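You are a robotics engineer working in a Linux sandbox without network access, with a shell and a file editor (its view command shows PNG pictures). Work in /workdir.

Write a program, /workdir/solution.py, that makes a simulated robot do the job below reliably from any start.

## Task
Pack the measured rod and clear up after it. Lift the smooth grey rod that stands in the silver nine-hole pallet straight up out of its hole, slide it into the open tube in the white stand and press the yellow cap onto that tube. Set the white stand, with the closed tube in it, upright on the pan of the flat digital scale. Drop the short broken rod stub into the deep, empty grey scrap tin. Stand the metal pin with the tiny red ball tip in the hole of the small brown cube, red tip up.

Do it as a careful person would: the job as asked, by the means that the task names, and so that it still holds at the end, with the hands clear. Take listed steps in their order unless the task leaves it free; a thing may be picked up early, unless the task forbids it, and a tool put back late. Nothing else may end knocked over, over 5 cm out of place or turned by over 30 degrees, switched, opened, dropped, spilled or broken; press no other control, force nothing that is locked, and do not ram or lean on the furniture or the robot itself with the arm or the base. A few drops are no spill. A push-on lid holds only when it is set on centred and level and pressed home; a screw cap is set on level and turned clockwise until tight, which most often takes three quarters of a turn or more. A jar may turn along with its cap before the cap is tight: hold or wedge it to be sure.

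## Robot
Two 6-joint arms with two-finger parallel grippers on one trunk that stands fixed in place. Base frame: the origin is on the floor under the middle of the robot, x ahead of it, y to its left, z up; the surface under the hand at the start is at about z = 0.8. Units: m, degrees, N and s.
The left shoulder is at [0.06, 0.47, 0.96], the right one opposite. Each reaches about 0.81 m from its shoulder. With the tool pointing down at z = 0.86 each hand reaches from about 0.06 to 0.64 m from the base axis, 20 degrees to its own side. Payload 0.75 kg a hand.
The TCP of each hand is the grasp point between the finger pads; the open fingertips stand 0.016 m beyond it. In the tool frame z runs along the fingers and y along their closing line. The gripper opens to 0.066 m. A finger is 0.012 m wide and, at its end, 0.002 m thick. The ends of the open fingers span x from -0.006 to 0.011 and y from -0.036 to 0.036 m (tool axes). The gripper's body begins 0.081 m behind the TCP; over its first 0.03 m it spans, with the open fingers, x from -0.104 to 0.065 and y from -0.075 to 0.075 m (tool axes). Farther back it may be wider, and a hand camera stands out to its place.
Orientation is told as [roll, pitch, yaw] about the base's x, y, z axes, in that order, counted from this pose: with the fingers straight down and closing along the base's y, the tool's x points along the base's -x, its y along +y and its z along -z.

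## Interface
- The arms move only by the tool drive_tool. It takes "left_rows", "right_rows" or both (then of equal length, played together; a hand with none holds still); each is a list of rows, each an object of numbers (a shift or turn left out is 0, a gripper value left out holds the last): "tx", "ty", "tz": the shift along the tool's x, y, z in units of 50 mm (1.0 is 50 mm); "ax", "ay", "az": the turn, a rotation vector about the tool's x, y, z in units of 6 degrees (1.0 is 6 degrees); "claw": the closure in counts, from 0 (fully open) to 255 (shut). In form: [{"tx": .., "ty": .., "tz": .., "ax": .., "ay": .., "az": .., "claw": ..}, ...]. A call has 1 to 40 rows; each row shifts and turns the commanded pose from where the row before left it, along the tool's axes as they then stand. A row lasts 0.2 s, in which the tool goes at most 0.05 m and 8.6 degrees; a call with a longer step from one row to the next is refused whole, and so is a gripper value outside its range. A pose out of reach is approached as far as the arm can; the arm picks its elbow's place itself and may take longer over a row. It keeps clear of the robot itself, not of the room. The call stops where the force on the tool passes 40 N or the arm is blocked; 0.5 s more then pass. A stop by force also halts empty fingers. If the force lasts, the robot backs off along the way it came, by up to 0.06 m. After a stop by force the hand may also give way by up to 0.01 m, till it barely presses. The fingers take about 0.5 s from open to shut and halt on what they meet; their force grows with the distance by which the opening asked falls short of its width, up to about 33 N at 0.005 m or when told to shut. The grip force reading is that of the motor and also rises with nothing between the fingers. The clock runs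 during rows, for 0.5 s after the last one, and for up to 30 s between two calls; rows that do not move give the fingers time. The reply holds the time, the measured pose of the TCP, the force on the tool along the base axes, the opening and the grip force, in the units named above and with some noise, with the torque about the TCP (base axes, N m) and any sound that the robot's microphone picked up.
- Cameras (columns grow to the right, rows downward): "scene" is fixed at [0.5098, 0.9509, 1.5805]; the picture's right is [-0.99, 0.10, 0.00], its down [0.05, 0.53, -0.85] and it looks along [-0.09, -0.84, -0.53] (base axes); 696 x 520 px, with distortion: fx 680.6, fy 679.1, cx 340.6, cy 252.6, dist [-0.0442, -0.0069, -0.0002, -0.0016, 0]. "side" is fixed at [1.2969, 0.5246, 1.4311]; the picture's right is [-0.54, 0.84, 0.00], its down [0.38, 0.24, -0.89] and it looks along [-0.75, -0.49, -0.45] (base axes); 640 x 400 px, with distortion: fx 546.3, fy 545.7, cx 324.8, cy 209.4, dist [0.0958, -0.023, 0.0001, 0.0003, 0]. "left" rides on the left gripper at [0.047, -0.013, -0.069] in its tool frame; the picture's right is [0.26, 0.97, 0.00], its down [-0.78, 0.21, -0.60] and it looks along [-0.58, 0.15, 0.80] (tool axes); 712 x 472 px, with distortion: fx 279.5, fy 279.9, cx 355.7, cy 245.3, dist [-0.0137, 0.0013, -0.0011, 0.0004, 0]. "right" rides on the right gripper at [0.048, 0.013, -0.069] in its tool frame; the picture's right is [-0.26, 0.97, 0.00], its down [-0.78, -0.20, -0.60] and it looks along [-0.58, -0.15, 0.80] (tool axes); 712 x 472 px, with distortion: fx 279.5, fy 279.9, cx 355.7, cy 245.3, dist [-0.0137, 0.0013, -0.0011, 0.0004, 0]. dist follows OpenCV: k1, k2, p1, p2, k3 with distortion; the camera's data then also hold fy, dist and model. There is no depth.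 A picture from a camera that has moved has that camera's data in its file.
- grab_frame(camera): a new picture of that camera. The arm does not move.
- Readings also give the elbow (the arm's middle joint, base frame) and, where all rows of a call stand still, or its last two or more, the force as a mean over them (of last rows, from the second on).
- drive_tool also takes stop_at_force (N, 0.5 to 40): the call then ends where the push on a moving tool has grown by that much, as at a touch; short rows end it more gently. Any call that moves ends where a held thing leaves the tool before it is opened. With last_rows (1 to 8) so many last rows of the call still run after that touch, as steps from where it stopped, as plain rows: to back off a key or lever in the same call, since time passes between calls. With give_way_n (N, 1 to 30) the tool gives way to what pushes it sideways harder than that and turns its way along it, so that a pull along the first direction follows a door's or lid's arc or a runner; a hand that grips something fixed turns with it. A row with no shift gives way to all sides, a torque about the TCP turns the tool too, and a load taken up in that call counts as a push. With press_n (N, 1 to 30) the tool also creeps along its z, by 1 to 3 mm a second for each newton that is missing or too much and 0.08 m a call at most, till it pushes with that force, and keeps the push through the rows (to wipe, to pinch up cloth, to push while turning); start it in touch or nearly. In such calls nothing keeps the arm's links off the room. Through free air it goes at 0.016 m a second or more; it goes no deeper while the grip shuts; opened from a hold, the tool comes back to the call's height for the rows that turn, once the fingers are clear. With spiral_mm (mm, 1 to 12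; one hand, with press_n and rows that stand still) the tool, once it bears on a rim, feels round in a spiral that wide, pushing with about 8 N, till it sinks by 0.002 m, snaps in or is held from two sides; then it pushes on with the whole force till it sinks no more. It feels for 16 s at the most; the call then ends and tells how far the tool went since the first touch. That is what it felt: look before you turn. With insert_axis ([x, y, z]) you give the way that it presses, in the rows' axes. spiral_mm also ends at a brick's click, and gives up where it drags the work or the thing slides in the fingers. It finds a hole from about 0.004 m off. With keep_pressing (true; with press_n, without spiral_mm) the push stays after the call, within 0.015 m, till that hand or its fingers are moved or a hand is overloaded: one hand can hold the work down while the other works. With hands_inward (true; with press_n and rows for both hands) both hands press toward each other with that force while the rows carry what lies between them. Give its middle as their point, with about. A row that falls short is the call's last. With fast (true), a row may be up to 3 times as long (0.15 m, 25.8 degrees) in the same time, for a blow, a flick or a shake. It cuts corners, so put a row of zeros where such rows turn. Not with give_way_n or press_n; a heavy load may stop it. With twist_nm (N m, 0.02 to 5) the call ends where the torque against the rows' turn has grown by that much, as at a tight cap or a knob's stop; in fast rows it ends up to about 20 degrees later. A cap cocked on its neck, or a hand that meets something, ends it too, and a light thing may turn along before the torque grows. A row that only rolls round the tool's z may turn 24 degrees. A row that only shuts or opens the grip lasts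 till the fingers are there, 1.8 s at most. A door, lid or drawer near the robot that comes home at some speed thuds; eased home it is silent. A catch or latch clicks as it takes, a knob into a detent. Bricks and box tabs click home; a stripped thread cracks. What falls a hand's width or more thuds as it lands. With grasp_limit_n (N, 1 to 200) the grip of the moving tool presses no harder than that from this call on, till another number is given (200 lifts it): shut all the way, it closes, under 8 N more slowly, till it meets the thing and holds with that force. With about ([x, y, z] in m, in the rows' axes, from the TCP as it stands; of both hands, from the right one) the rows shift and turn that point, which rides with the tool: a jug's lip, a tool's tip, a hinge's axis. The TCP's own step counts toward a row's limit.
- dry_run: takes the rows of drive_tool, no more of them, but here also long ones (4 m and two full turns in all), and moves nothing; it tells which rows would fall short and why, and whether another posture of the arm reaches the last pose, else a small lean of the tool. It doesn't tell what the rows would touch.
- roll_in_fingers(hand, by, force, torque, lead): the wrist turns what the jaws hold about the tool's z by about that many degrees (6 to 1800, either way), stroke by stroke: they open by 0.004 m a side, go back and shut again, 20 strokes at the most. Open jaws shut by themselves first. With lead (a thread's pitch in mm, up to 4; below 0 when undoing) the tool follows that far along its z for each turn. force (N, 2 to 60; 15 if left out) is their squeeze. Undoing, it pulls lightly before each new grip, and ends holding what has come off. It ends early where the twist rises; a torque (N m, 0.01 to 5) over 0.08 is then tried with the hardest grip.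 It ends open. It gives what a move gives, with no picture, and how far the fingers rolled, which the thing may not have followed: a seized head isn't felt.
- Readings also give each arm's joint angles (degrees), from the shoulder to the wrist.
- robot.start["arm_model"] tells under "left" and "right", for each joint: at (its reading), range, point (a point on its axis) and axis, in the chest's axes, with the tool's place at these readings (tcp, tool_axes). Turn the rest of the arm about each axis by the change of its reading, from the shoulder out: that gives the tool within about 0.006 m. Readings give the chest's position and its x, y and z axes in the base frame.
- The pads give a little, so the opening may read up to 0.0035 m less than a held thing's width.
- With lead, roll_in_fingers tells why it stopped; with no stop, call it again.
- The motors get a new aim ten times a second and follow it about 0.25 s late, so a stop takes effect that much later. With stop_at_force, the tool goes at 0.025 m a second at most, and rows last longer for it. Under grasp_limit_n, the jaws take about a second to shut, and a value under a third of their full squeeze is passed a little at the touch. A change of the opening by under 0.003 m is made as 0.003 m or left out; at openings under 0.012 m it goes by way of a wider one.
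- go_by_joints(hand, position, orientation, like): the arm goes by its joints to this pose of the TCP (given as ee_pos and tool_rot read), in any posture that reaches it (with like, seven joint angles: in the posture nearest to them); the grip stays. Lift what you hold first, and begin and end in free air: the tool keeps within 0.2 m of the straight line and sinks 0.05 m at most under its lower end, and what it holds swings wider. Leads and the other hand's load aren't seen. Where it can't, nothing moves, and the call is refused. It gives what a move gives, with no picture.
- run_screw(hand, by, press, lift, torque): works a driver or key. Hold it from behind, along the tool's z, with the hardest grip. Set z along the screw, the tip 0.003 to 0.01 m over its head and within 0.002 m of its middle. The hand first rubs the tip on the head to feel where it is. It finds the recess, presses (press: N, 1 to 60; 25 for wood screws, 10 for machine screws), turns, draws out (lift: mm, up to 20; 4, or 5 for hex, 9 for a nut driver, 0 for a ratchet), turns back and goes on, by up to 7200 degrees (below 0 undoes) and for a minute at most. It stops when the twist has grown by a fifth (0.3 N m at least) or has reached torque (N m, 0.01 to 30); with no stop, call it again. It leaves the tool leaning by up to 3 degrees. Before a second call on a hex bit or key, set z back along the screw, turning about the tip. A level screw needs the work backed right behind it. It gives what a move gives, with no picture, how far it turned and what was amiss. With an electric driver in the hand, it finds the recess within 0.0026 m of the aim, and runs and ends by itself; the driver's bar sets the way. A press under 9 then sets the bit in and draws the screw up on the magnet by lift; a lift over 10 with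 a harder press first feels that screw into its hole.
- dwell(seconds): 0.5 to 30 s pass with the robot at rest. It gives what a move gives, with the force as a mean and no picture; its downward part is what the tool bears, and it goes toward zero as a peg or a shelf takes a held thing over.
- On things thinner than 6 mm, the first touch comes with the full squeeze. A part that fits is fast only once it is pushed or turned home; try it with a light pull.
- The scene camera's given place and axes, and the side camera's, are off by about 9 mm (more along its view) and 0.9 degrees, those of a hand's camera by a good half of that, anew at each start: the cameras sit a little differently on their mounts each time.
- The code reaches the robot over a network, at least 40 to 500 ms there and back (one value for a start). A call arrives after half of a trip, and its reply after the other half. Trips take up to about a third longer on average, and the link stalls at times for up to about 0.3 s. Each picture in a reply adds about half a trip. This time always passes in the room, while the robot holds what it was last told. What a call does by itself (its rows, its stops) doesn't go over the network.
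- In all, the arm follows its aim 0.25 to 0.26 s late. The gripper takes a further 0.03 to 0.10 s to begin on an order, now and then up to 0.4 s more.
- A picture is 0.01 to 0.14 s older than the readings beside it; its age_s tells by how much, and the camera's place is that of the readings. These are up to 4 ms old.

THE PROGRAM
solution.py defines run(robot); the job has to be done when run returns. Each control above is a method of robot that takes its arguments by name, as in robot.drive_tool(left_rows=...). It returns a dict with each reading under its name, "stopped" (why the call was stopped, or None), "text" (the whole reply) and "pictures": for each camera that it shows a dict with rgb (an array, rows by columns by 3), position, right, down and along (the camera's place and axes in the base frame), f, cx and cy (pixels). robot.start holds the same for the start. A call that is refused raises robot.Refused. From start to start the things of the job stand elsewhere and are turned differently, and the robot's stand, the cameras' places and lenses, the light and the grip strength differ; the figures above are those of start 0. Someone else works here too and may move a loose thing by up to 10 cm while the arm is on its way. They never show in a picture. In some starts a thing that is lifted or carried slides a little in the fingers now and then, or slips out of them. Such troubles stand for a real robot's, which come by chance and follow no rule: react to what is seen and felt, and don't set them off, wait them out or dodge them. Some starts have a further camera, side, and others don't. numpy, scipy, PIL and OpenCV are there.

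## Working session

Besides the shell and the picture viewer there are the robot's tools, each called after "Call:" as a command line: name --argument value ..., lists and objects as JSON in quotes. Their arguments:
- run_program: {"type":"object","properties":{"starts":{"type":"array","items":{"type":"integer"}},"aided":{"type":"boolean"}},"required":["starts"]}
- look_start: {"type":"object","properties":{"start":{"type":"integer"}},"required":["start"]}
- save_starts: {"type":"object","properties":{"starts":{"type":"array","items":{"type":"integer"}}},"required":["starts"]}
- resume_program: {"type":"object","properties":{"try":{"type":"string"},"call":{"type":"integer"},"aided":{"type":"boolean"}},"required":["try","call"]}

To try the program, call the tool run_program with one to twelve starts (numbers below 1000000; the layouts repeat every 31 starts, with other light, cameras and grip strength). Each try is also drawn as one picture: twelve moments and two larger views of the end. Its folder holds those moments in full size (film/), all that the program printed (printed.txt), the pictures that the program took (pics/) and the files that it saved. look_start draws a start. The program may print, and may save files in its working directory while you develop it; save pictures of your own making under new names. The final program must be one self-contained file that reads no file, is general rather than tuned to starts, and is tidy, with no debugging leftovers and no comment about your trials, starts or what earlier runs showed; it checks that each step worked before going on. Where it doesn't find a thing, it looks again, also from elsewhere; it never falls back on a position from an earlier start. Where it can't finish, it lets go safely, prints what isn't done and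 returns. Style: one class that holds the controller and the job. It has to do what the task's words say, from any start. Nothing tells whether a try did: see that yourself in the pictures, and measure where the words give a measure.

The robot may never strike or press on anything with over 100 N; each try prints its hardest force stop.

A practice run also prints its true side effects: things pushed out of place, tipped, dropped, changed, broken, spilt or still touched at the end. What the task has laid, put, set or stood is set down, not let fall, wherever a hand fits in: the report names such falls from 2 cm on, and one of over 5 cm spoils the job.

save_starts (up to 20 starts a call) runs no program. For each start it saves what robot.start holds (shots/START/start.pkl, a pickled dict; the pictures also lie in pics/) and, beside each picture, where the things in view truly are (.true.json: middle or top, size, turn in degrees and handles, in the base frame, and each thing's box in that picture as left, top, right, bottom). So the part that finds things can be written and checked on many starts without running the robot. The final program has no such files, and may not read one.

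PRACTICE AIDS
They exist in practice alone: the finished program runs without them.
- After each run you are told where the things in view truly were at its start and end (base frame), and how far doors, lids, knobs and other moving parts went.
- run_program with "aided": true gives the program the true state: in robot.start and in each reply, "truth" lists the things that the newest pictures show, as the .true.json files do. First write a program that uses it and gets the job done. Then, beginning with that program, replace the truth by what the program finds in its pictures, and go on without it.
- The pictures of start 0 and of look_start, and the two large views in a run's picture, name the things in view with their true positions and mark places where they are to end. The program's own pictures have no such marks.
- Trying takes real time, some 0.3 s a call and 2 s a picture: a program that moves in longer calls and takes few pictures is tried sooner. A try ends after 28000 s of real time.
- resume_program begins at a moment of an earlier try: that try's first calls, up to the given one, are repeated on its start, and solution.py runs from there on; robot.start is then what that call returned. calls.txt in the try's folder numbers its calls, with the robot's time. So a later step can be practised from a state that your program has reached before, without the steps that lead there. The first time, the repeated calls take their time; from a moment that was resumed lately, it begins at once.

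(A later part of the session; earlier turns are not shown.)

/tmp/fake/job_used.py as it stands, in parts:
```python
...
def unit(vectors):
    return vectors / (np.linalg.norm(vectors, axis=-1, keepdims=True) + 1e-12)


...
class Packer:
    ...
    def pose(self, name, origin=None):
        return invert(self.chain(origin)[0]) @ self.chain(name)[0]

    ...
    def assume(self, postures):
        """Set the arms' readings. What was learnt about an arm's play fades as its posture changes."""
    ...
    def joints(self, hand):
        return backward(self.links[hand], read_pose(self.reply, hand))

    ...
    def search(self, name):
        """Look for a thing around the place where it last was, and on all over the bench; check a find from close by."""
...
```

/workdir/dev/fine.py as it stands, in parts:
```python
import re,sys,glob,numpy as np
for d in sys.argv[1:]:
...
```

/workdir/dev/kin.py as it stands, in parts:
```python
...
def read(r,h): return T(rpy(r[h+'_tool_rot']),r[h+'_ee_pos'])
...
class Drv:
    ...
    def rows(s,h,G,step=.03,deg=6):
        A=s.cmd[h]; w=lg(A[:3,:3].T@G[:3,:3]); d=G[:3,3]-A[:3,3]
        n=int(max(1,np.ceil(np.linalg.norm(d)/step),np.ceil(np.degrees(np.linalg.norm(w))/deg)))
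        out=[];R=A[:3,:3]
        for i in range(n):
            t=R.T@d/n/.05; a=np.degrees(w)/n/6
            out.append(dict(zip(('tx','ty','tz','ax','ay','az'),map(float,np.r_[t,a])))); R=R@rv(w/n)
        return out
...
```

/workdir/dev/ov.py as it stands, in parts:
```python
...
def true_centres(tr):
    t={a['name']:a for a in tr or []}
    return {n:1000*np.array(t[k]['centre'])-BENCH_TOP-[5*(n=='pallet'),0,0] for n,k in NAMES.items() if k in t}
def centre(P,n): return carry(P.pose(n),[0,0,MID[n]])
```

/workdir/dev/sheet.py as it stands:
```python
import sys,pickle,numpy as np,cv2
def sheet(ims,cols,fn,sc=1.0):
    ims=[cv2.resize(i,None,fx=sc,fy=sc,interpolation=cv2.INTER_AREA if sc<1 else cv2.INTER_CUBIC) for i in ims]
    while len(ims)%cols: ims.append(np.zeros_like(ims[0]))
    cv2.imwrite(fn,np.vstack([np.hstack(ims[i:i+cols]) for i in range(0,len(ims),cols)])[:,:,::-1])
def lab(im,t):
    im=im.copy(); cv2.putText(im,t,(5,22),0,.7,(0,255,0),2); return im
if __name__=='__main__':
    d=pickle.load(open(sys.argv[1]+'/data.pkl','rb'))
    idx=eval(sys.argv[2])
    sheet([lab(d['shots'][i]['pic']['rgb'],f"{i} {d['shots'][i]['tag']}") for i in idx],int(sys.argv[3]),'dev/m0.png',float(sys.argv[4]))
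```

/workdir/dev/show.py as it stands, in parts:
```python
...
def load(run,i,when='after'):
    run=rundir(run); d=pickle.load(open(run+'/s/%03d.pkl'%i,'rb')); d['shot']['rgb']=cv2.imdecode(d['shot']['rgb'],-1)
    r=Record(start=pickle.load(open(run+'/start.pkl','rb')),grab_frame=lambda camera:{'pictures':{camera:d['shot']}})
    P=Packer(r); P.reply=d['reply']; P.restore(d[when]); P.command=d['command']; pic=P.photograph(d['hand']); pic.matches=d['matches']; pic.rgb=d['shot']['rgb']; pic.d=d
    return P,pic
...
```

View /workdir/dev/m0.png

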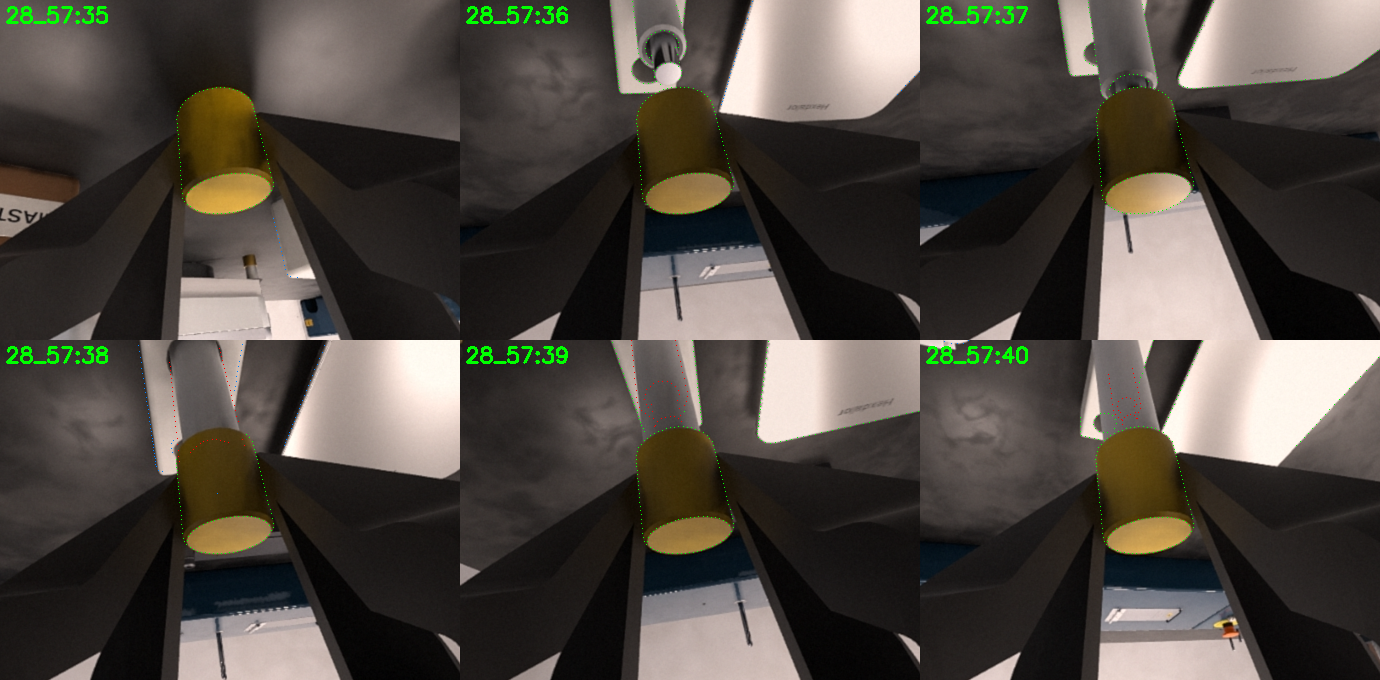

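```bash
cd /workdir/dev && head -30 tr.py land.py; W=150 ./lg 28_52 68 135 | cut -c1-150 | head -90
```

```text
==> tr.py <==
"truth over time: tr.py run from to names"
from show import *
d=rundir(sys.argv[1]); a,b=int(sys.argv[2]),int(sys.argv[3]); last=None
for n,k,x,r in pickle.load(open(d+'/calls.pkl','rb'))['calls']:
    if a<=n<=b:
        t={x['name']:x for x in r.get('truth') or []}
        s=' | '.join('%s %s t%s'%(m,np.round(1000*np.array(t[NAMES[m]]['centre'])-BENCH_TOP).astype(int),t[NAMES[m]].get('tilt')) for m in sys.argv[4:] if NAMES[m] in t)
        if s!=last: print(n,s,'F',np.round(r['right_force']).astype(int),'gap %.1f'%(1000*r['right_finger_gap']))
        last=s

==> land.py <==
from tq import *
pan=[]
for run in sys.argv[1:]:
    out=pickle.load(open(rundir(run)+'/out.pkl','rb'))
    for name in dict.fromkeys(o[0] for o in out):
        O=[o for o in out if o[0]==name]; M=np.array([o[3] for o in O]); dz=np.diff(M[:,4:,2])
        print(run,O[0][1],name,G(O[0][2][[1,2,4]],'%.0f'),'rms rad %.2f tan %.2f  dz %.2f +- %.2f'%(*np.sqrt((M[:,8:,:2]**2).mean((0,1))),dz.mean(),dz.std()),'rot',G([length(o[4]) for o in O],'%.1f'))
        if name in('mid','near','cubefar','cubenear'): pan.append((run+' '+name+' radial / tang',[(np.arange(len(m))+k*(len(m)+1),m[:,k].clip(-1.5,1.5),1) for k in(0,1) for m in M]))
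plot(pan,cols=4,W=380,H=220)
68 PIC 23 r scale 1.00 stand 1.00 tube 0.82 rod 0.86 | rod in hand [34.5 -0.1 81.9] ax [23.8 0.1]
68 > slide right 1.5 5 0.7
69 . r 1 [543.2 -243.8 192.3] lag [1.2 -0.9 -3.6] gap 9.0 Fz -1 miss [5.4 -3.4 -13.2] rot [0.1 -0.7 -0.1] 
70 . r 1 [543.9 -244.2 188.6] lag [1.9 -0.2 -1.0] gap 9.0 Fz -4 miss [5.4 -2.6 -9.5] rot [-0.0 -0.9 -0.1] 
71 . r 2 [544.5 -243.9 186.0] lag [3.2 -0.0 0.6] gap 9.0 Fz -6 miss [5.1 -2.6 -6.9] rot [-0.1 -1.1 -0.1] 
72 . r 2 [546.4 -243.9 184.9] lag [3.5 0.3 0.8] gap 9.0 Fz -6 miss [3.5 -1.7 -5.8] rot [-0.1 -1.1 -0.0] 
73 . r 1 [547.5 -244.4 183.5] lag [3.8 1.0 1.1] gap 9.0 Fz -5 miss [3.0 -0.7 -4.4] rot [-0.2 -1.2 -0.0] 
74 . r 1 [548.4 -244.0 183.0] lag [4.1 1.2 0.4] gap 9.0 Fz -5 miss [1.8 -0.5 -4.0] rot [-0.2 -1.1 -0.1] 
75 . r 1 [549.5 -243.4 183.0] lag [3.7 0.9 -1.0] gap 9.0 Fz -3 miss [0.4 -0.6 -3.9] rot [-0.1 -1.0 -0.1] 
76 . r 1 [550.6 -242.7 183.0] lag [2.7 0.1 -2.5] gap 9.0 Fz -1 miss [-1.3 -0.8 -3.9] rot [0.1 -0.8 -0.1] 
77 . r 1 [551.3 -242.4 183.1] lag [1.4 -0.9 -4.3] gap 9.0 Fz 4 miss [-2.6 -0.6 -4.0] rot [0.2 -0.5 -0.1] 
78 . r 2 [552.8 -241.9 182.5] lag [-1.2 -2.3 -5.7] gap 9.0 Fz 11 miss [-4.8 -0.3 -3.4] rot [0.4 -0.1 0.0] 
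79 . r 2 [551.8 -242.6 182.5] lag [-2.5 -3.0 -7.9] gap 9.0 Fz 13 miss [-4.3 0.1 -3.4] rot [0.5 0.3 0.1] 
80 . r 2 [550.2 -243.4 182.5] lag [-2.8 -3.2 -10.0] gap 9.0 Fz 14 miss [-3.0 0.0 -3.4] rot [0.6 0.6 -0.1] 
81 . r 2 [548.6 -244.4 182.4] lag [-2.6 -3.0 -11.9] gap 9.0 Fz 14 miss [-1.4 0.2 -3.3] rot [0.7 0.8 -0.1] 
82 . r 1 [548.6 -244.4 182.2] lag [-3.4 -3.3 -13.7] gap 9.0 Fz 15 miss [-1.8 0.2 -3.2] rot [0.8 1.0 -0.1] 
82 < slide 2.6 
82 > slide right 1.5 5 0.7
83 . r 1 [549.3 -244.4 181.8] lag [-4.4 -3.0 -19.2] gap 9.0 Fz 18 miss [-3.5 0.8 -9.9] rot [0.9 1.5 -0.4] 
84 . r 2 [548.3 -245.0 181.9] lag [-5.1 -3.0 -20.7] gap 9.0 Fz 18 miss [-2.5 0.9 -9.9] rot [0.9 1.6 -0.5] 
85 . r 1 [547.1 -245.7 181.6] lag [-5.2 -2.5 -21.9] gap 9.0 Fz 20 miss [-1.2 0.8 -9.7] rot [1.0 1.6 -0.5] 
86 . r 1 [546.9 -245.8 181.4] lag [-5.6 -2.4 -23.2] gap 9.0 Fz 21 miss [-1.1 0.7 -9.5] rot [1.1 1.7 -0.5] 
86 < slide 9.5 
87 PIC 24 r scale 1.00 stand 0.95 tube 0.78 rod 0.90 | rod in hand [29.2 -0.1 83.8] ax [19.9 0.1]
87 > slide right 7
88 . r 1 [543.7 -246.1 180.6] lag [-2.1 -0.8 -9.4] gap 9.0 Fz 6 miss [2.0 -0.4 25.8] rot [-0.4 -0.5 0.1] 
89 . r 4 [540.6 -246.8 181.3] lag [2.2 0.2 -3.0] gap 9.0 Fz -5 miss [5.1 -1.3 25.1] rot [-0.8 -1.8 0.2] 
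90 . r 4 [542.9 -245.7 184.8] lag [2.9 -0.3 0.6] gap 9.0 Fz -8 miss [2.7 -1.2 21.6] rot [-1.0 -2.3 0.2] 
91 . r 4 [544.6 -244.7 190.8] lag [2.9 -1.2 1.6] gap 9.0 Fz -7 miss [0.7 -1.3 15.6] rot [-0.9 -2.3 0.3] 
92 . r 4 [545.7 -245.5 198.1] lag [2.5 -1.0 1.3] gap 9.0 Fz -8 miss [0.0 -0.1 8.3] rot [-0.9 -2.3 0.2] 
93 . r 4 [546.2 -246.0 202.4] lag [2.1 -0.5 3.7] gap 9.0 Fz -9 miss [-0.1 0.6 4.0] rot [-1.1 -2.6 0.2] 
94 . r 2 [546.5 -246.0 205.6] lag [1.6 -0.2 3.7] gap 9.0 Fz -7 miss [-0.4 0.8 0.8] rot [-1.1 -2.6 0.2] 
94 < slide 0.8 
95 PIC 25 r scale 0.98 stand 1.00 tube 0.71 rod 0.77 | rod in hand [26.0 -0.1 85.1] ax [17.6 0.0]
95 < enter False 
95 JOINTS enter rod [28 22 73 -9 64 32]
95 > enter right rod
95 > steer right 1.5
96 . r 2 [540.7 -241.2 190.3] lag [2.6 -0.7 1.3] gap 9.0 Fz -7 miss [1.7 -0.2 14.9] rot [-0.5 -1.6 0.6] 
97 . r 2 [540.5 -241.8 205.4] lag [-0.7 0.1 20.3] gap 9.0 Fz -5 miss [-0.3 0.9 -0.2] rot [-0.4 0.1 -0.3] 
97 > slide right 3 10 1.5
98 . r 1 [541.9 -242.1 204.3] lag [1.1 -1.9 -4.1] gap 9.0 Fz 3 miss [1.7 -1.1 -11.1] rot [-0.4 0.2 -0.3] 
99 . r 2 [543.1 -241.7 201.6] lag [-0.0 -2.1 -4.6] gap 9.0 Fz 5 miss [-0.1 -0.9 -8.4] rot [-0.2 0.5 -0.2] 
100 . r 2 [542.6 -242.3 197.4] lag [0.2 -1.9 -3.6] gap 9.0 Fz 6 miss [1.0 -0.7 -4.2] rot [-0.2 0.3 -0.1] 
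101 . r 2 [542.6 -242.4 195.3] lag [1.0 -1.9 -4.4] gap 9.0 Fz 6 miss [0.9 -0.5 -2.1] rot [-0.2 0.4 -0.1] 
102 . r 1 [543.0 -242.5 193.9] lag [1.3 -1.9 -4.8] gap 9.0 Fz 6 miss [0.6 -0.2 -0.7] rot [-0.2 0.3 -0.1] 
102 < slide 0.9 
103 PIC 26 r pallet 0.91 scale 0.98 stand 1.00 tube 0.71 rod 0.74 | rod in hand [26.0 -0.2 85.2] ax [17.5 0.0]
103 > slide right 1.5 5 0.7
104 . r 1 [543.6 -242.3 192.0] lag [1.2 -2.3 -4.6] gap 9.0 Fz 4 miss [3.6 -3.5 -12.7] rot [-0.1 0.4 0.1] 
105 . r 1 [544.4 -242.9 189.9] lag [1.0 -2.0 -3.9] gap 9.0 Fz 3 miss [3.3 -2.6 -10.6] rot [-0.1 0.2 0.0] 
106 . r 1 [545.1 -242.5 189.6] lag [1.2 -2.4 -4.9] gap 9.0 Fz 5 miss [2.2 -2.7 -10.3] rot [-0.0 0.4 0.1] 
107 . r 1 [545.9 -243.4 188.5] lag [0.6 -1.8 -5.2] gap 9.0 Fz 6 miss [1.9 -1.5 -9.2] rot [-0.1 0.4 -0.0] 
108 . r 1 [546.2 -243.2 186.8] lag [0.4 -2.0 -5.1] gap 9.0 Fz 5 miss [1.6 -1.6 -7.5] rot [-0.1 0.3 -0.0] 
109 . r 1 [546.4 -243.6 184.9] lag [0.5 -1.7 -4.7] gap 9.0 Fz 6 miss [1.7 -1.1 -5.6] rot [-0.1 0.3 -0.0] 
110 . r 1 [546.2 -243.7 183.3] lag [1.2 -1.6 -4.5] gap 9.0 Fz 3 miss [2.0 -1.2 -4.1] rot [-0.1 0.2 0.1] 
111 . r 1 [546.9 -243.4 182.5] lag [1.6 -1.8 -5.0] gap 9.0 Fz 4 miss [1.3 -1.0 -3.3] rot [-0.1 0.3 0.1] 
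112 . r 1 [547.7 -242.9 182.7] lag [1.5 -2.4 -6.5] gap 9.0 Fz 5 miss [-0.1 -1.2 -3.4] rot [0.1 0.5 0.1] 
113 . r 1 [548.1 -242.8 182.6] lag [1.2 -3.0 -7.9] gap 9.0 Fz 6 miss [-0.6 -1.0 -3.3] rot [0.0 0.6 -0.0] 
114 . r 1 [549.5 -243.3 182.1] lag [-0.4 -3.2 -9.0] gap 9.0 Fz 12 miss [-2.2 0.1 -2.8] rot [0.2 0.9 0.0] 
115 . r 2 [550.4 -243.3 181.2] lag [-2.2 -3.7 -9.9] gap 9.0 Fz 15 miss [-3.4 0.7 -2.0] rot [0.2 1.2 0.0] 
116 . r 2 [549.5 -243.6 181.0] lag [-3.0 -4.0 -11.2] gap 9.0 Fz 16 miss [-3.0 0.5 -1.8] rot [0.5 1.5 0.2] 
117 . r 2 [548.8 -244.4 181.1] lag [-3.8 -3.8 -12.6] gap 9.0 Fz 16 miss [-2.2 0.8 -2.0] rot [0.5 1.6 -0.0] 
118 . r 1 [547.8 -245.2 181.1] lag [-4.0 -3.2 -13.9] gap 9.0 Fz 16 miss [-1.4 1.3 -1.9] rot [0.5 1.9 0.0] 
119 . r 1 [547.6 -245.4 181.1] lag [-4.7 -2.7 -15.2] gap 9.0 Fz 17 miss [-1.3 1.4 -1.9] rot [0.5 2.0 0.0] 
120 . r 1 [547.3 -245.6 181.1] lag [-5.3 -2.1 -16.5] gap 9.0 Fz 17 miss [-1.1 1.5 -1.9] rot [0.6 2.1 -0.1] 
121 . r 1 [547.0 -245.5 180.9] lag [-5.8 -1.8 -17.7] gap 9.0 Fz 18 miss [-1.2 1.3 -1.8] rot [0.6 2.3 -0.2] 
121 < slide 1.1 
121 > slide right 1.5 5 0.7
122 . r 1 [546.4 -245.8 180.7] lag [-5.4 -1.5 -22.1] gap 9.0 Fz 13 miss [-1.2 1.5 -8.6] rot [0.7 2.6 -0.1] 
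123 . r 1 [546.2 -245.8 180.8] lag [-6.0 -1.1 -23.6] gap 9.0 Fz 17 miss [-1.1 1.4 -8.7] rot [0.8 2.6 -0.0] 
124 . r 1 [546.3 -245.1 180.9] lag [-6.9 -1.4 -25.2] gap 9.0 Fz 22 miss [-1.7 0.8 -8.8] rot [0.8 2.7 -0.1] 
125 . r 1 [546.0 -245.0 180.9] lag [-7.5 -1.6 -26.7] gap 9.0 Fz 24 miss [-1.8 0.6 -8.9] rot [0.9 3.0 -0.2] 
125 < slide 8.9 
126 PIC 27 r pallet 0.88 scale 1.00 stand 0.98 tube 0.71 rod 0.89 | rod in hand [32.4 -0.1 81.9] ax [22.5 0.0]
126 > slide right 7
127 . r 1 [543.0 -244.9 181.3] lag [-3.0 -0.9 -13.0] gap 9.0 Fz 4 miss [2.5 -1.5 25.0] rot [-0.5 -0.4 0.1] 
128 . r 4 [541.6 -245.6 181.9] lag [-0.1 -0.2 -6.5] gap 9.0 Fz -3 miss [4.1 -1.5 24.4] rot [-0.9 -1.5 0.1] 
129 . r 4 [540.7 -244.9 182.2] lag [3.2 -0.7 0.2] gap 9.0 Fz -8 miss [4.6 -2.5 24.1] rot [-1.0 -2.4 0.2] 
130 . r 4 [543.1 -245.1 188.7] lag [3.8 -0.5 0.7] gap 9.0 Fz -8 miss [2.7 -1.3 17.6] rot [-1.1 -2.5 0.2] 
131 . r 4 [545.3 -244.8 195.3] lag [3.2 -0.7 1.1] gap 9.0 Fz -8 miss [0.6 -0.5 11.0] rot [-1.1 -2.5 0.0] 
132 . r 4 [546.0 -244.5 201.4] lag [2.9 -1.1 2.0] gap 9.0 Fz -8 miss [-0.2 -0.4 4.9] rot [-1.1 -2.5 0.0] 
133 . r 2 [546.1 -244.5 205.8] lag [2.8 -1.4 1.6] gap 9.0 Fz -9 miss [-0.3 -0.3 0.5] rot [-1.1 -2.6 -0.0] 
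133 < slide 0.5 
134 PIC 28 r pallet 0.90 scale 1.00 stand 0.97 tube 0.65 rod 0.82 | rod in hand [28.2 -0.0 83.9] ax [19.4 -0.1]
134 < enter False 
134 JOINTS enter rod [28 25 67 -7 72 30]
134 > enter right rod
134 > steer right 1.5
135 . r 1 [541.5 -240.0 196.4] lag [-0.9 -2.4 15.7] gap 9.0 Fz 4 miss [-0.5 -0.7 8.3] rot [-0.4 -0.7 0.7] 
```

```bash
cd /workdir/dev && ./py show.py "28_52:23,24,25,26,27,28,29,30" 4 3.6 310,70,405,210; ./py tr.py 28_52 68 150 rod tube | awk 'NR%3==0' | head -30
```

```text
71 rod [ 546 -238  147] t1 | tube [ 550 -237   50] t0 F [-17  -9  -6] gap 9.0
74 rod [ 550 -238  144] t1 | tube [ 550 -237   50] t1 F [-18  -9  -5] gap 9.0
77 rod [ 553 -236  144] t0 | tube [ 550 -237   50] t0 F [-1 -1  4] gap 9.0
80 rod [ 552 -237  144] t1 | tube [ 550 -238   50] t0 F [15  9 14] gap 9.0
83 rod [ 552 -237  143] t2 | tube [ 550 -238   50] t1 F [14  9 18] gap 9.0
86 rod [ 551 -238  143] t5 | tube [ 551 -238   50] t2 F [13  7 21] gap 9.0
90 rod [ 548 -239  147] t5 | tube [ 550 -238   50] t0 F [-18 -10  -8] gap 9.0
93 rod [ 551 -239  164] t5 | tube [ 550 -238   50] t0 F [-17  -9  -9] gap 9.0
97 rod [ 541 -236  167] t1 | tube [ 550 -238   50] t0 F [ 8  4 -5] gap 9.0
100 rod [ 543 -236  159] t0 | tube [ 550 -238   50] t0 F [3 3 6] gap 9.0
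104 rod [ 544 -236  153] t0 | tube [ 550 -238   50] t0 F [0 1 4] gap 9.0
107 rod [ 547 -237  150] t0 | tube [ 550 -238   50] t0 F [5 3 6] gap 9.0
110 rod [ 547 -238  145] t0 | tube [ 550 -238   50] t0 F [-2  0  3] gap 9.0
114 rod [ 550 -237  144] t1 | tube [ 551 -237   50] t1 F [ 9  6 12] gap 9.0
117 rod [ 548 -238  143] t4 | tube [ 548 -238   50] t3 F [18 10 16] gap 9.0
122 rod [ 546 -239  143] t3 | tube [ 548 -238   50] t4 F [ 0 -2 13] gap 9.0
128 rod [ 543 -239  144] t0 | tube [ 548 -238   50] t4 F [-16  -8  -3] gap 9.0
131 rod [ 546 -239  157] t1 | tube [ 550 -238   50] t0 F [-20 -10  -8] gap 9.0
135 rod [ 542 -234  158] t1 | tube [ 550 -238   50] t0 F [22 12  4] gap 9.0
138 rod [ 544 -237  161] t1 | tube [ 550 -238   50] t0 F [4 4 6] gap 9.0
142 rod [ 546 -237  154] t1 | tube [ 550 -238   50] t0 F [4 2 7] gap 9.0
145 rod [ 546 -238  147] t0 | tube [ 550 -238   50] t0 F [-8 -4 -1] gap 9.0
148 rod [ 550 -238  144] t0 | tube [ 551 -238   50] t1 F [-20  -9  -4] gap 9.0
```

View /workdir/dev/m0.png

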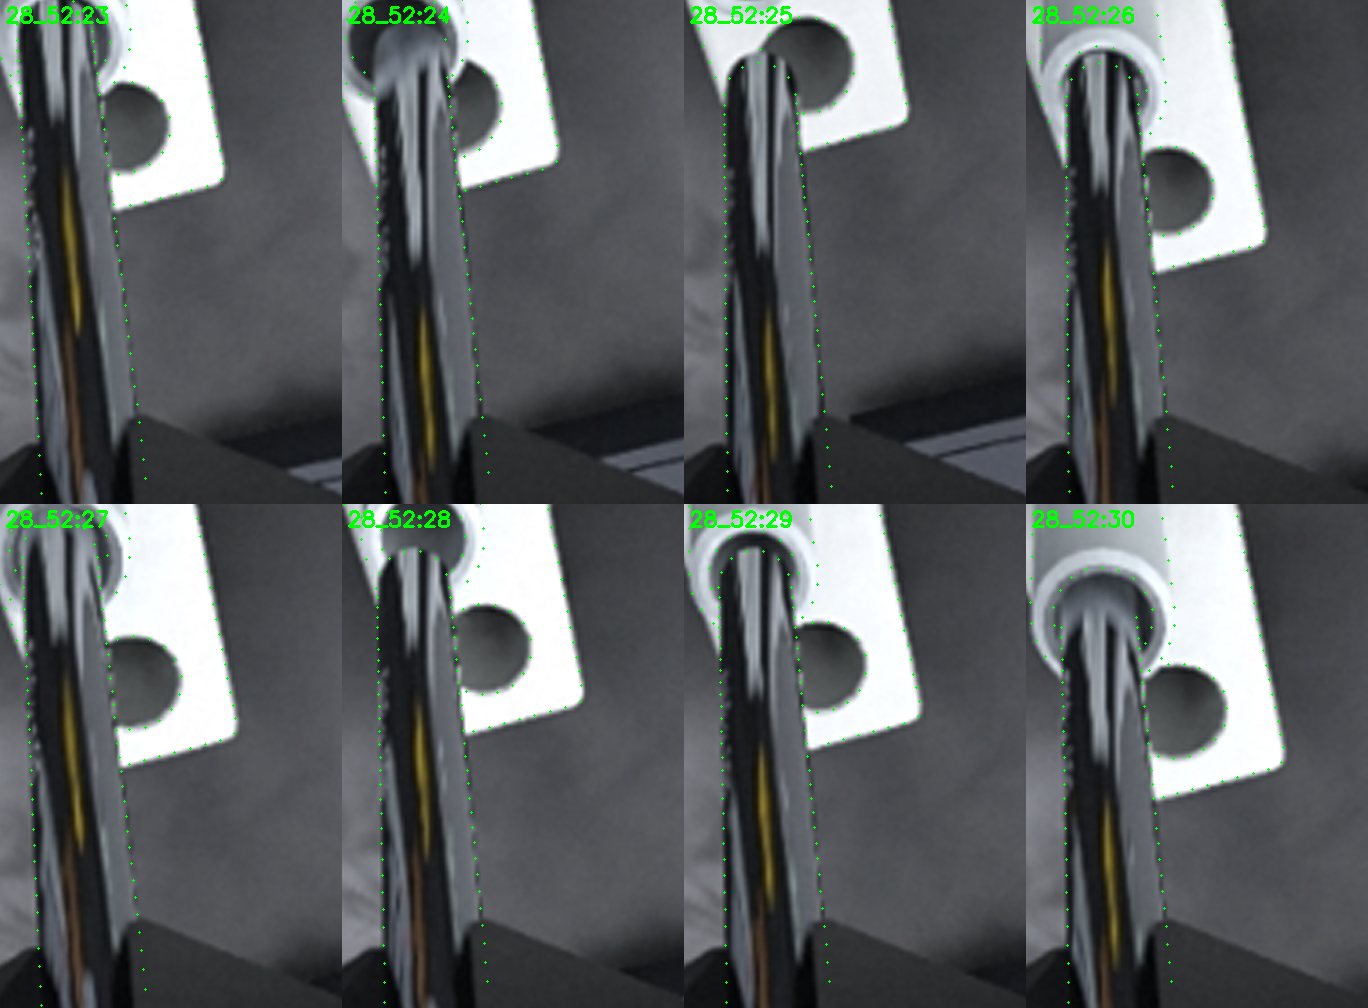

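```bash
cd /workdir/dev && cat > ent.py <<'EOF'
"entries: where the foot is when it reaches the rim (model and truth): ent.py name runs..."
from show import *
import re
name=sys.argv[1]; tgt=TARGETS[name]; rim=SHAPES[tgt].top; rows=[]
for r in sys.argv[2:]:
  for d in sorted(glob.glob('/workdir/runs/%s_*'%r)):
    run='%d_%s'%(int(r),d.split('start')[1]); L=open(d+'/log.txt').read().split('\n'); C={n:x for n,k,a,x in pickle.load(open(d+'/calls.pkl','rb'))['calls']}
    for i,l in enumerate(L):
        if re.search(r'> enter \w+ '+name,l):
            hand=l.split()[3]; pics=[]; ok=None
            for m in L[i+1:]:
                if ' PIC ' in m: pics.append((int(m.split()[0]),int(m.split()[2])))
                if '< enter' in m or 'SETBACK' in m: ok='True' in m; break
            if len(pics)<2: continue
            P,_=load(run,pics[0][1]); way=unit((P.pose(name)-P.pose(hand+' camera'))[:3,3]*[1,1,0]); B=np.array([way,np.cross(UP,way),UP]); T=[];E=[]
            for n in range(pics[0][0]-1,pics[1][0]):
                if n not in C: continue
                P.reply=C[n]; P.assume({hand:P.joints(hand)}); t=true_centres(C[n].get('truth')); T.append(B@(P.pose(name)[:3,3]-P.top(tgt)))
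                if name in t and tgt in t and T[-1][2]>1.5: E.append(B@((t[name]-t[tgt])-(centre(P,name)-centre(P,tgt))))
            T=np.array(T); e=np.mean(E,0) if E else np.zeros(3); k=np.argmax(T[:,2]+e[2]<0.6); k=k or len(T)-1
            f=np.clip((T[k-1,2]+e[2])/(T[k-1,2]-T[k,2]+1e-6),0,1); at=T[k-1]+f*(T[k]-T[k-1])
            rows.append([ok,*at[:2],*e]); 
            if not ok or os.environ.get('ALL'): print(run,pics[0][0],'+' if ok else '-','model at rim %.1f %.1f'%tuple(at[:2]),'err %.1f %.1f %.1f'%tuple(e),'sum %.1f %.1f'%tuple(at[:2]+e[:2]))
R=np.array(rows,float); R=np.c_[R,R[:,1:3]+R[:,3:5]]
for s in (1,0): print(s,(R[:,0]==s).sum(),R[R[:,0]==s,1:].mean(0).round(2),R[R[:,0]==s,1:].std(0).round(2))
EOF
sed -i 's/^import re/import re,os/' ent.py; ./py ent.py rod 020 021 022 023 024 027 028
```

```text
20_8 128 - model at rim -1.3 -0.1 err -0.6 -0.3 -0.6 sum -1.9 -0.4
20_8 163 - model at rim -0.1 -0.5 err -0.9 0.5 0.6 sum -0.9 0.1
20_8 196 - model at rim -2.0 -0.7 err 1.3 0.2 -0.2 sum -0.7 -0.5
23_21 72 - model at rim -3.6 -1.9 err 1.0 -0.0 0.8 sum -2.7 -2.0Traceback (most recent call last):
  File "/workdir/dev/ent.py", line 7, in <module>
    run='%d_%s'%(int(r),d.split('start')[1]); L=open(d+'/log.txt').read().split('\n'); C={n:x for n,k,a,x in pickle.load(open(d+'/calls.pkl','rb'))['calls']}
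                                                                                                                         ~~~~^^^^^^^^^^^^^^^^^^^^^
FileNotFoundError: [Errno 2] No such file or directory: '/workdir/runs/023_start29/calls.pkl'
```

```bash
cd /workdir/dev && sed -i "s|    run='%d_%s'%(int(r)|    if not os.path.exists(d+'/calls.pkl'): continue\n    run='%d_%s'%(int(r)|" ent.py; for n in rod cap pin; do ./py ent.py $n 020 021 022 023 024 027 028; done
```

```text
20_8 128 - model at rim -1.3 -0.1 err -0.6 -0.3 -0.6 sum -1.9 -0.4
20_8 163 - model at rim -0.1 -0.5 err -0.9 0.5 0.6 sum -0.9 0.1
20_8 196 - model at rim -2.0 -0.7 err 1.3 0.2 -0.2 sum -0.7 -0.5
23_21 72 - model at rim -3.6 -1.9 err 1.0 -0.0 0.8 sum -2.7 -2.0
23_30 122 - model at rim -0.6 -0.7 err -0.6 0.2 -0.6 sum -1.2 -0.5
23_30 153 - model at rim -0.5 -0.8 err -2.3 0.2 -0.1 sum -2.9 -0.6
24_44 70 - model at rim -2.4 -1.0 err -0.6 -0.3 0.3 sum -3.1 -1.3
24_47 68 - model at rim -1.2 -0.6 err -0.3 -0.6 -0.5 sum -1.5 -1.2
24_47 99 - model at rim -2.0 -0.5 err -0.2 -0.3 -0.5 sum -2.2 -0.9
27_18 72 - model at rim -0.7 -0.4 err 1.3 -0.0 -0.6 sum 0.6 -0.4
28_52 68 - model at rim -1.4 -1.5 err -0.3 -0.5 -0.1 sum -1.7 -1.9
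28_52 103 - model at rim -1.0 -0.5 err -1.8 0.2 -0.1 sum -2.7 -0.4
28_56 68 - model at rim -2.7 -0.9 err -0.7 -0.7 -0.1 sum -3.4 -1.5
28_56 100 - model at rim 0.6 0.2 err 0.9 -0.4 -0.1 sum 1.5 -0.3
28_57 70 - model at rim -2.7 -1.2 err 0.5 -0.2 -0.3 sum -2.2 -1.4
28_57 108 - model at rim -1.5 -0.5 err -0.6 -0.6 0.0 sum -2.1 -1.1
28_69 73 - model at rim -0.7 -0.3 err -0.4 -0.4 0.2 sum -1.1 -0.7
28_69 113 - model at rim -4.8 -0.8 err -1.1 -0.1 -0.0 sum -5.9 -1.0
1 52 [-1.13 -0.19 -3.12 -6.97 -3.18 -4.25 -7.15] [ 1.27  0.53 12.2  27.34 13.3  11.63 27.3 ]
0 18 [-1.59 -0.71 -0.3  -0.19 -0.12 -1.89 -0.9 ] [1.29 0.47 0.96 0.32 0.39 1.55 0.57]
20_10 168 - model at rim -1.9 0.5 err 0.1 -0.2 -0.2 sum -1.9 0.4
20_10 203 - model at rim -0.6 0.4 err -0.4 -0.1 0.3 sum -1.0 0.3
20_10 237 - model at rim 4.3 0.4 err -0.6 -0.2 0.3 sum 3.7 0.2
20_14 182 - model at rim -0.6 0.4 err 1.0 -0.5 -0.5 sum 0.5 -0.0
20_14 216 - model at rim -0.8 0.2 err -0.4 -0.2 0.3 sum -1.2 -0.0
20_14 252 - model at rim -2.8 0.4 err -0.0 0.1 0.4 sum -2.8 0.5
20_14 287 - model at rim -2.5 -0.4 err -0.9 -0.0 -1.1 sum -3.4 -0.4
20_18 170 - model at rim 0.3 -0.3 err 0.2 -0.3 0.1 sum 0.5 -0.6
20_8 280 - model at rim -1.1 -0.5 err 0.6 -0.4 -0.1 sum -0.4 -0.9
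20_8 314 - model at rim -2.9 0.9 err -0.9 -0.7 0.3 sum -3.8 0.2
20_8 354 - model at rim 0.8 -0.1 err -0.2 -0.4 0.5 sum 0.6 -0.4
20_8 393 - model at rim -0.8 0.4 err -0.0 0.1 0.7 sum -0.8 0.5
20_8 435 - model at rim -1.1 -0.1 err -0.3 -0.1 0.5 sum -1.4 -0.2
23_30 364 - model at rim -3.8 0.2 err -0.7 -0.3 0.7 sum -4.6 -0.1
23_32 157 - model at rim -4.2 -0.5 err -2.7 0.4 0.4 sum -6.9 -0.2
23_32 190 - model at rim -0.2 3.9 err -2.2 -0.3 -0.6 sum -2.4 3.5
23_32 227 - model at rim -2.4 0.8 err -3.5 0.3 -0.8 sum -6.0 1.1
23_32 295 - model at rim -7.6 -1.2 err -2.7 -0.2 0.9 sum -10.3 -1.4
23_32 383 - model at rim -6.3 -0.8 err -2.2 -0.0 0.5 sum -8.5 -0.8
24_40 126 - model at rim -2.3 -0.2 err 0.7 0.0 0.1 sum -1.6 -0.2
27_9 217 - model at rim -0.2 0.2 err 0.6 0.4 0.1 sum 0.4 0.7
27_9 253 - model at rim -2.6 -1.1 err 0.4 0.1 0.1 sum -2.2 -1.0
27_9 283 - model at rim -3.0 -0.5 err 0.7 0.3 -0.1 sum -2.4 -0.2
27_9 323 - model at rim -2.8 -0.2 err 0.8 0.0 -0.4 sum -2.0 -0.2
28_57 190 - model at rim -4.5 -0.4 err 0.7 -0.2 -0.1 sum -3.9 -0.7
28_60 122 - model at rim -2.4 -1.1 err 0.6 -0.7 -0.3 sum -1.8 -1.8
28_60 166 - model at rim -2.4 0.3 err -0.3 -0.5 -1.1 sum -2.7 -0.1
28_61 116 - model at rim -3.8 -0.1 err 0.3 -0.2 0.6 sum -3.5 -0.3
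28_62 123 - model at rim 0.7 -0.4 err 0.2 -0.3 0.0 sum 0.9 -0.7
28_62 163 - model at rim -0.8 -0.3 err -1.4 -0.1 0.7 sum -2.2 -0.4
1 41 [-2.3  -0.16  0.37 -0.13  0.04 -1.93 -0.29] [1.71 0.53 1.02 0.3  0.35 1.48 0.65]
0 30 [-1.95  0.02 -0.42 -0.14  0.08 -2.38 -0.11] [2.23 0.9  1.17 0.28 0.51 2.82 0.91]
20_14 535 - model at rim -0.1 -0.1 err -1.4 -0.4 -0.0 sum -1.5 -0.5
23_26 545 - model at rim 3.3 -0.4 err 0.6 0.3 3.1 sum 3.9 -0.0
23_26 573 - model at rim 1.2 -1.8 err 0.2 0.7 4.0 sum 1.4 -1.1
24_40 342 - model at rim 2.4 1.5 err 0.7 -0.0 4.1 sum 3.1 1.5
24_40 401 - model at rim 3.6 1.7 err 0.0 0.2 7.6 sum 3.6 2.0
24_40 435 - model at rim 1.8 1.5 err -1.5 -0.2 5.3 sum 0.2 1.3
24_40 468 - model at rim 2.2 2.4 err -1.7 0.3 5.0 sum 0.5 2.8
24_40 506 - model at rim 3.3 2.6 err -1.5 -0.6 6.3 sum 1.8 2.0
24_40 536 - model at rim 2.4 2.4 err -2.3 -0.3 6.2 sum 0.1 2.2
24_40 572 - model at rim 4.2 1.8 err -1.7 0.0 6.6 sum 2.5 1.9
24_40 692 - model at rim 0.0 -0.3 err -0.3 -0.3 0.0 sum -0.3 -0.7
24_40 729 - model at rim 1.1 -0.0 err -0.9 0.0 0.9 sum 0.2 0.0
24_40 763 - model at rim 1.5 -0.5 err 0.1 -0.1 1.3 sum 1.6 -0.6
24_40 796 - model at rim 0.0 -0.9 err 0.2 0.1 1.2 sum 0.2 -0.8
24_40 827 - model at rim 0.5 -0.6 err -0.4 -0.0 0.3 sum 0.1 -0.6
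24_40 862 - model at rim -0.2 0.6 err 0.2 -0.2 0.0 sum 0.0 0.4
1 43 [ 0.43  0.15 -0.18  0.06  0.28  0.25  0.21] [0.75 0.61 0.46 0.24 1.19 0.93 0.68]
0 16 [ 1.7   0.62 -0.62 -0.02  3.24  1.08  0.6 ] [1.38 1.34 0.92 0.31 2.63 1.49 1.26]
```

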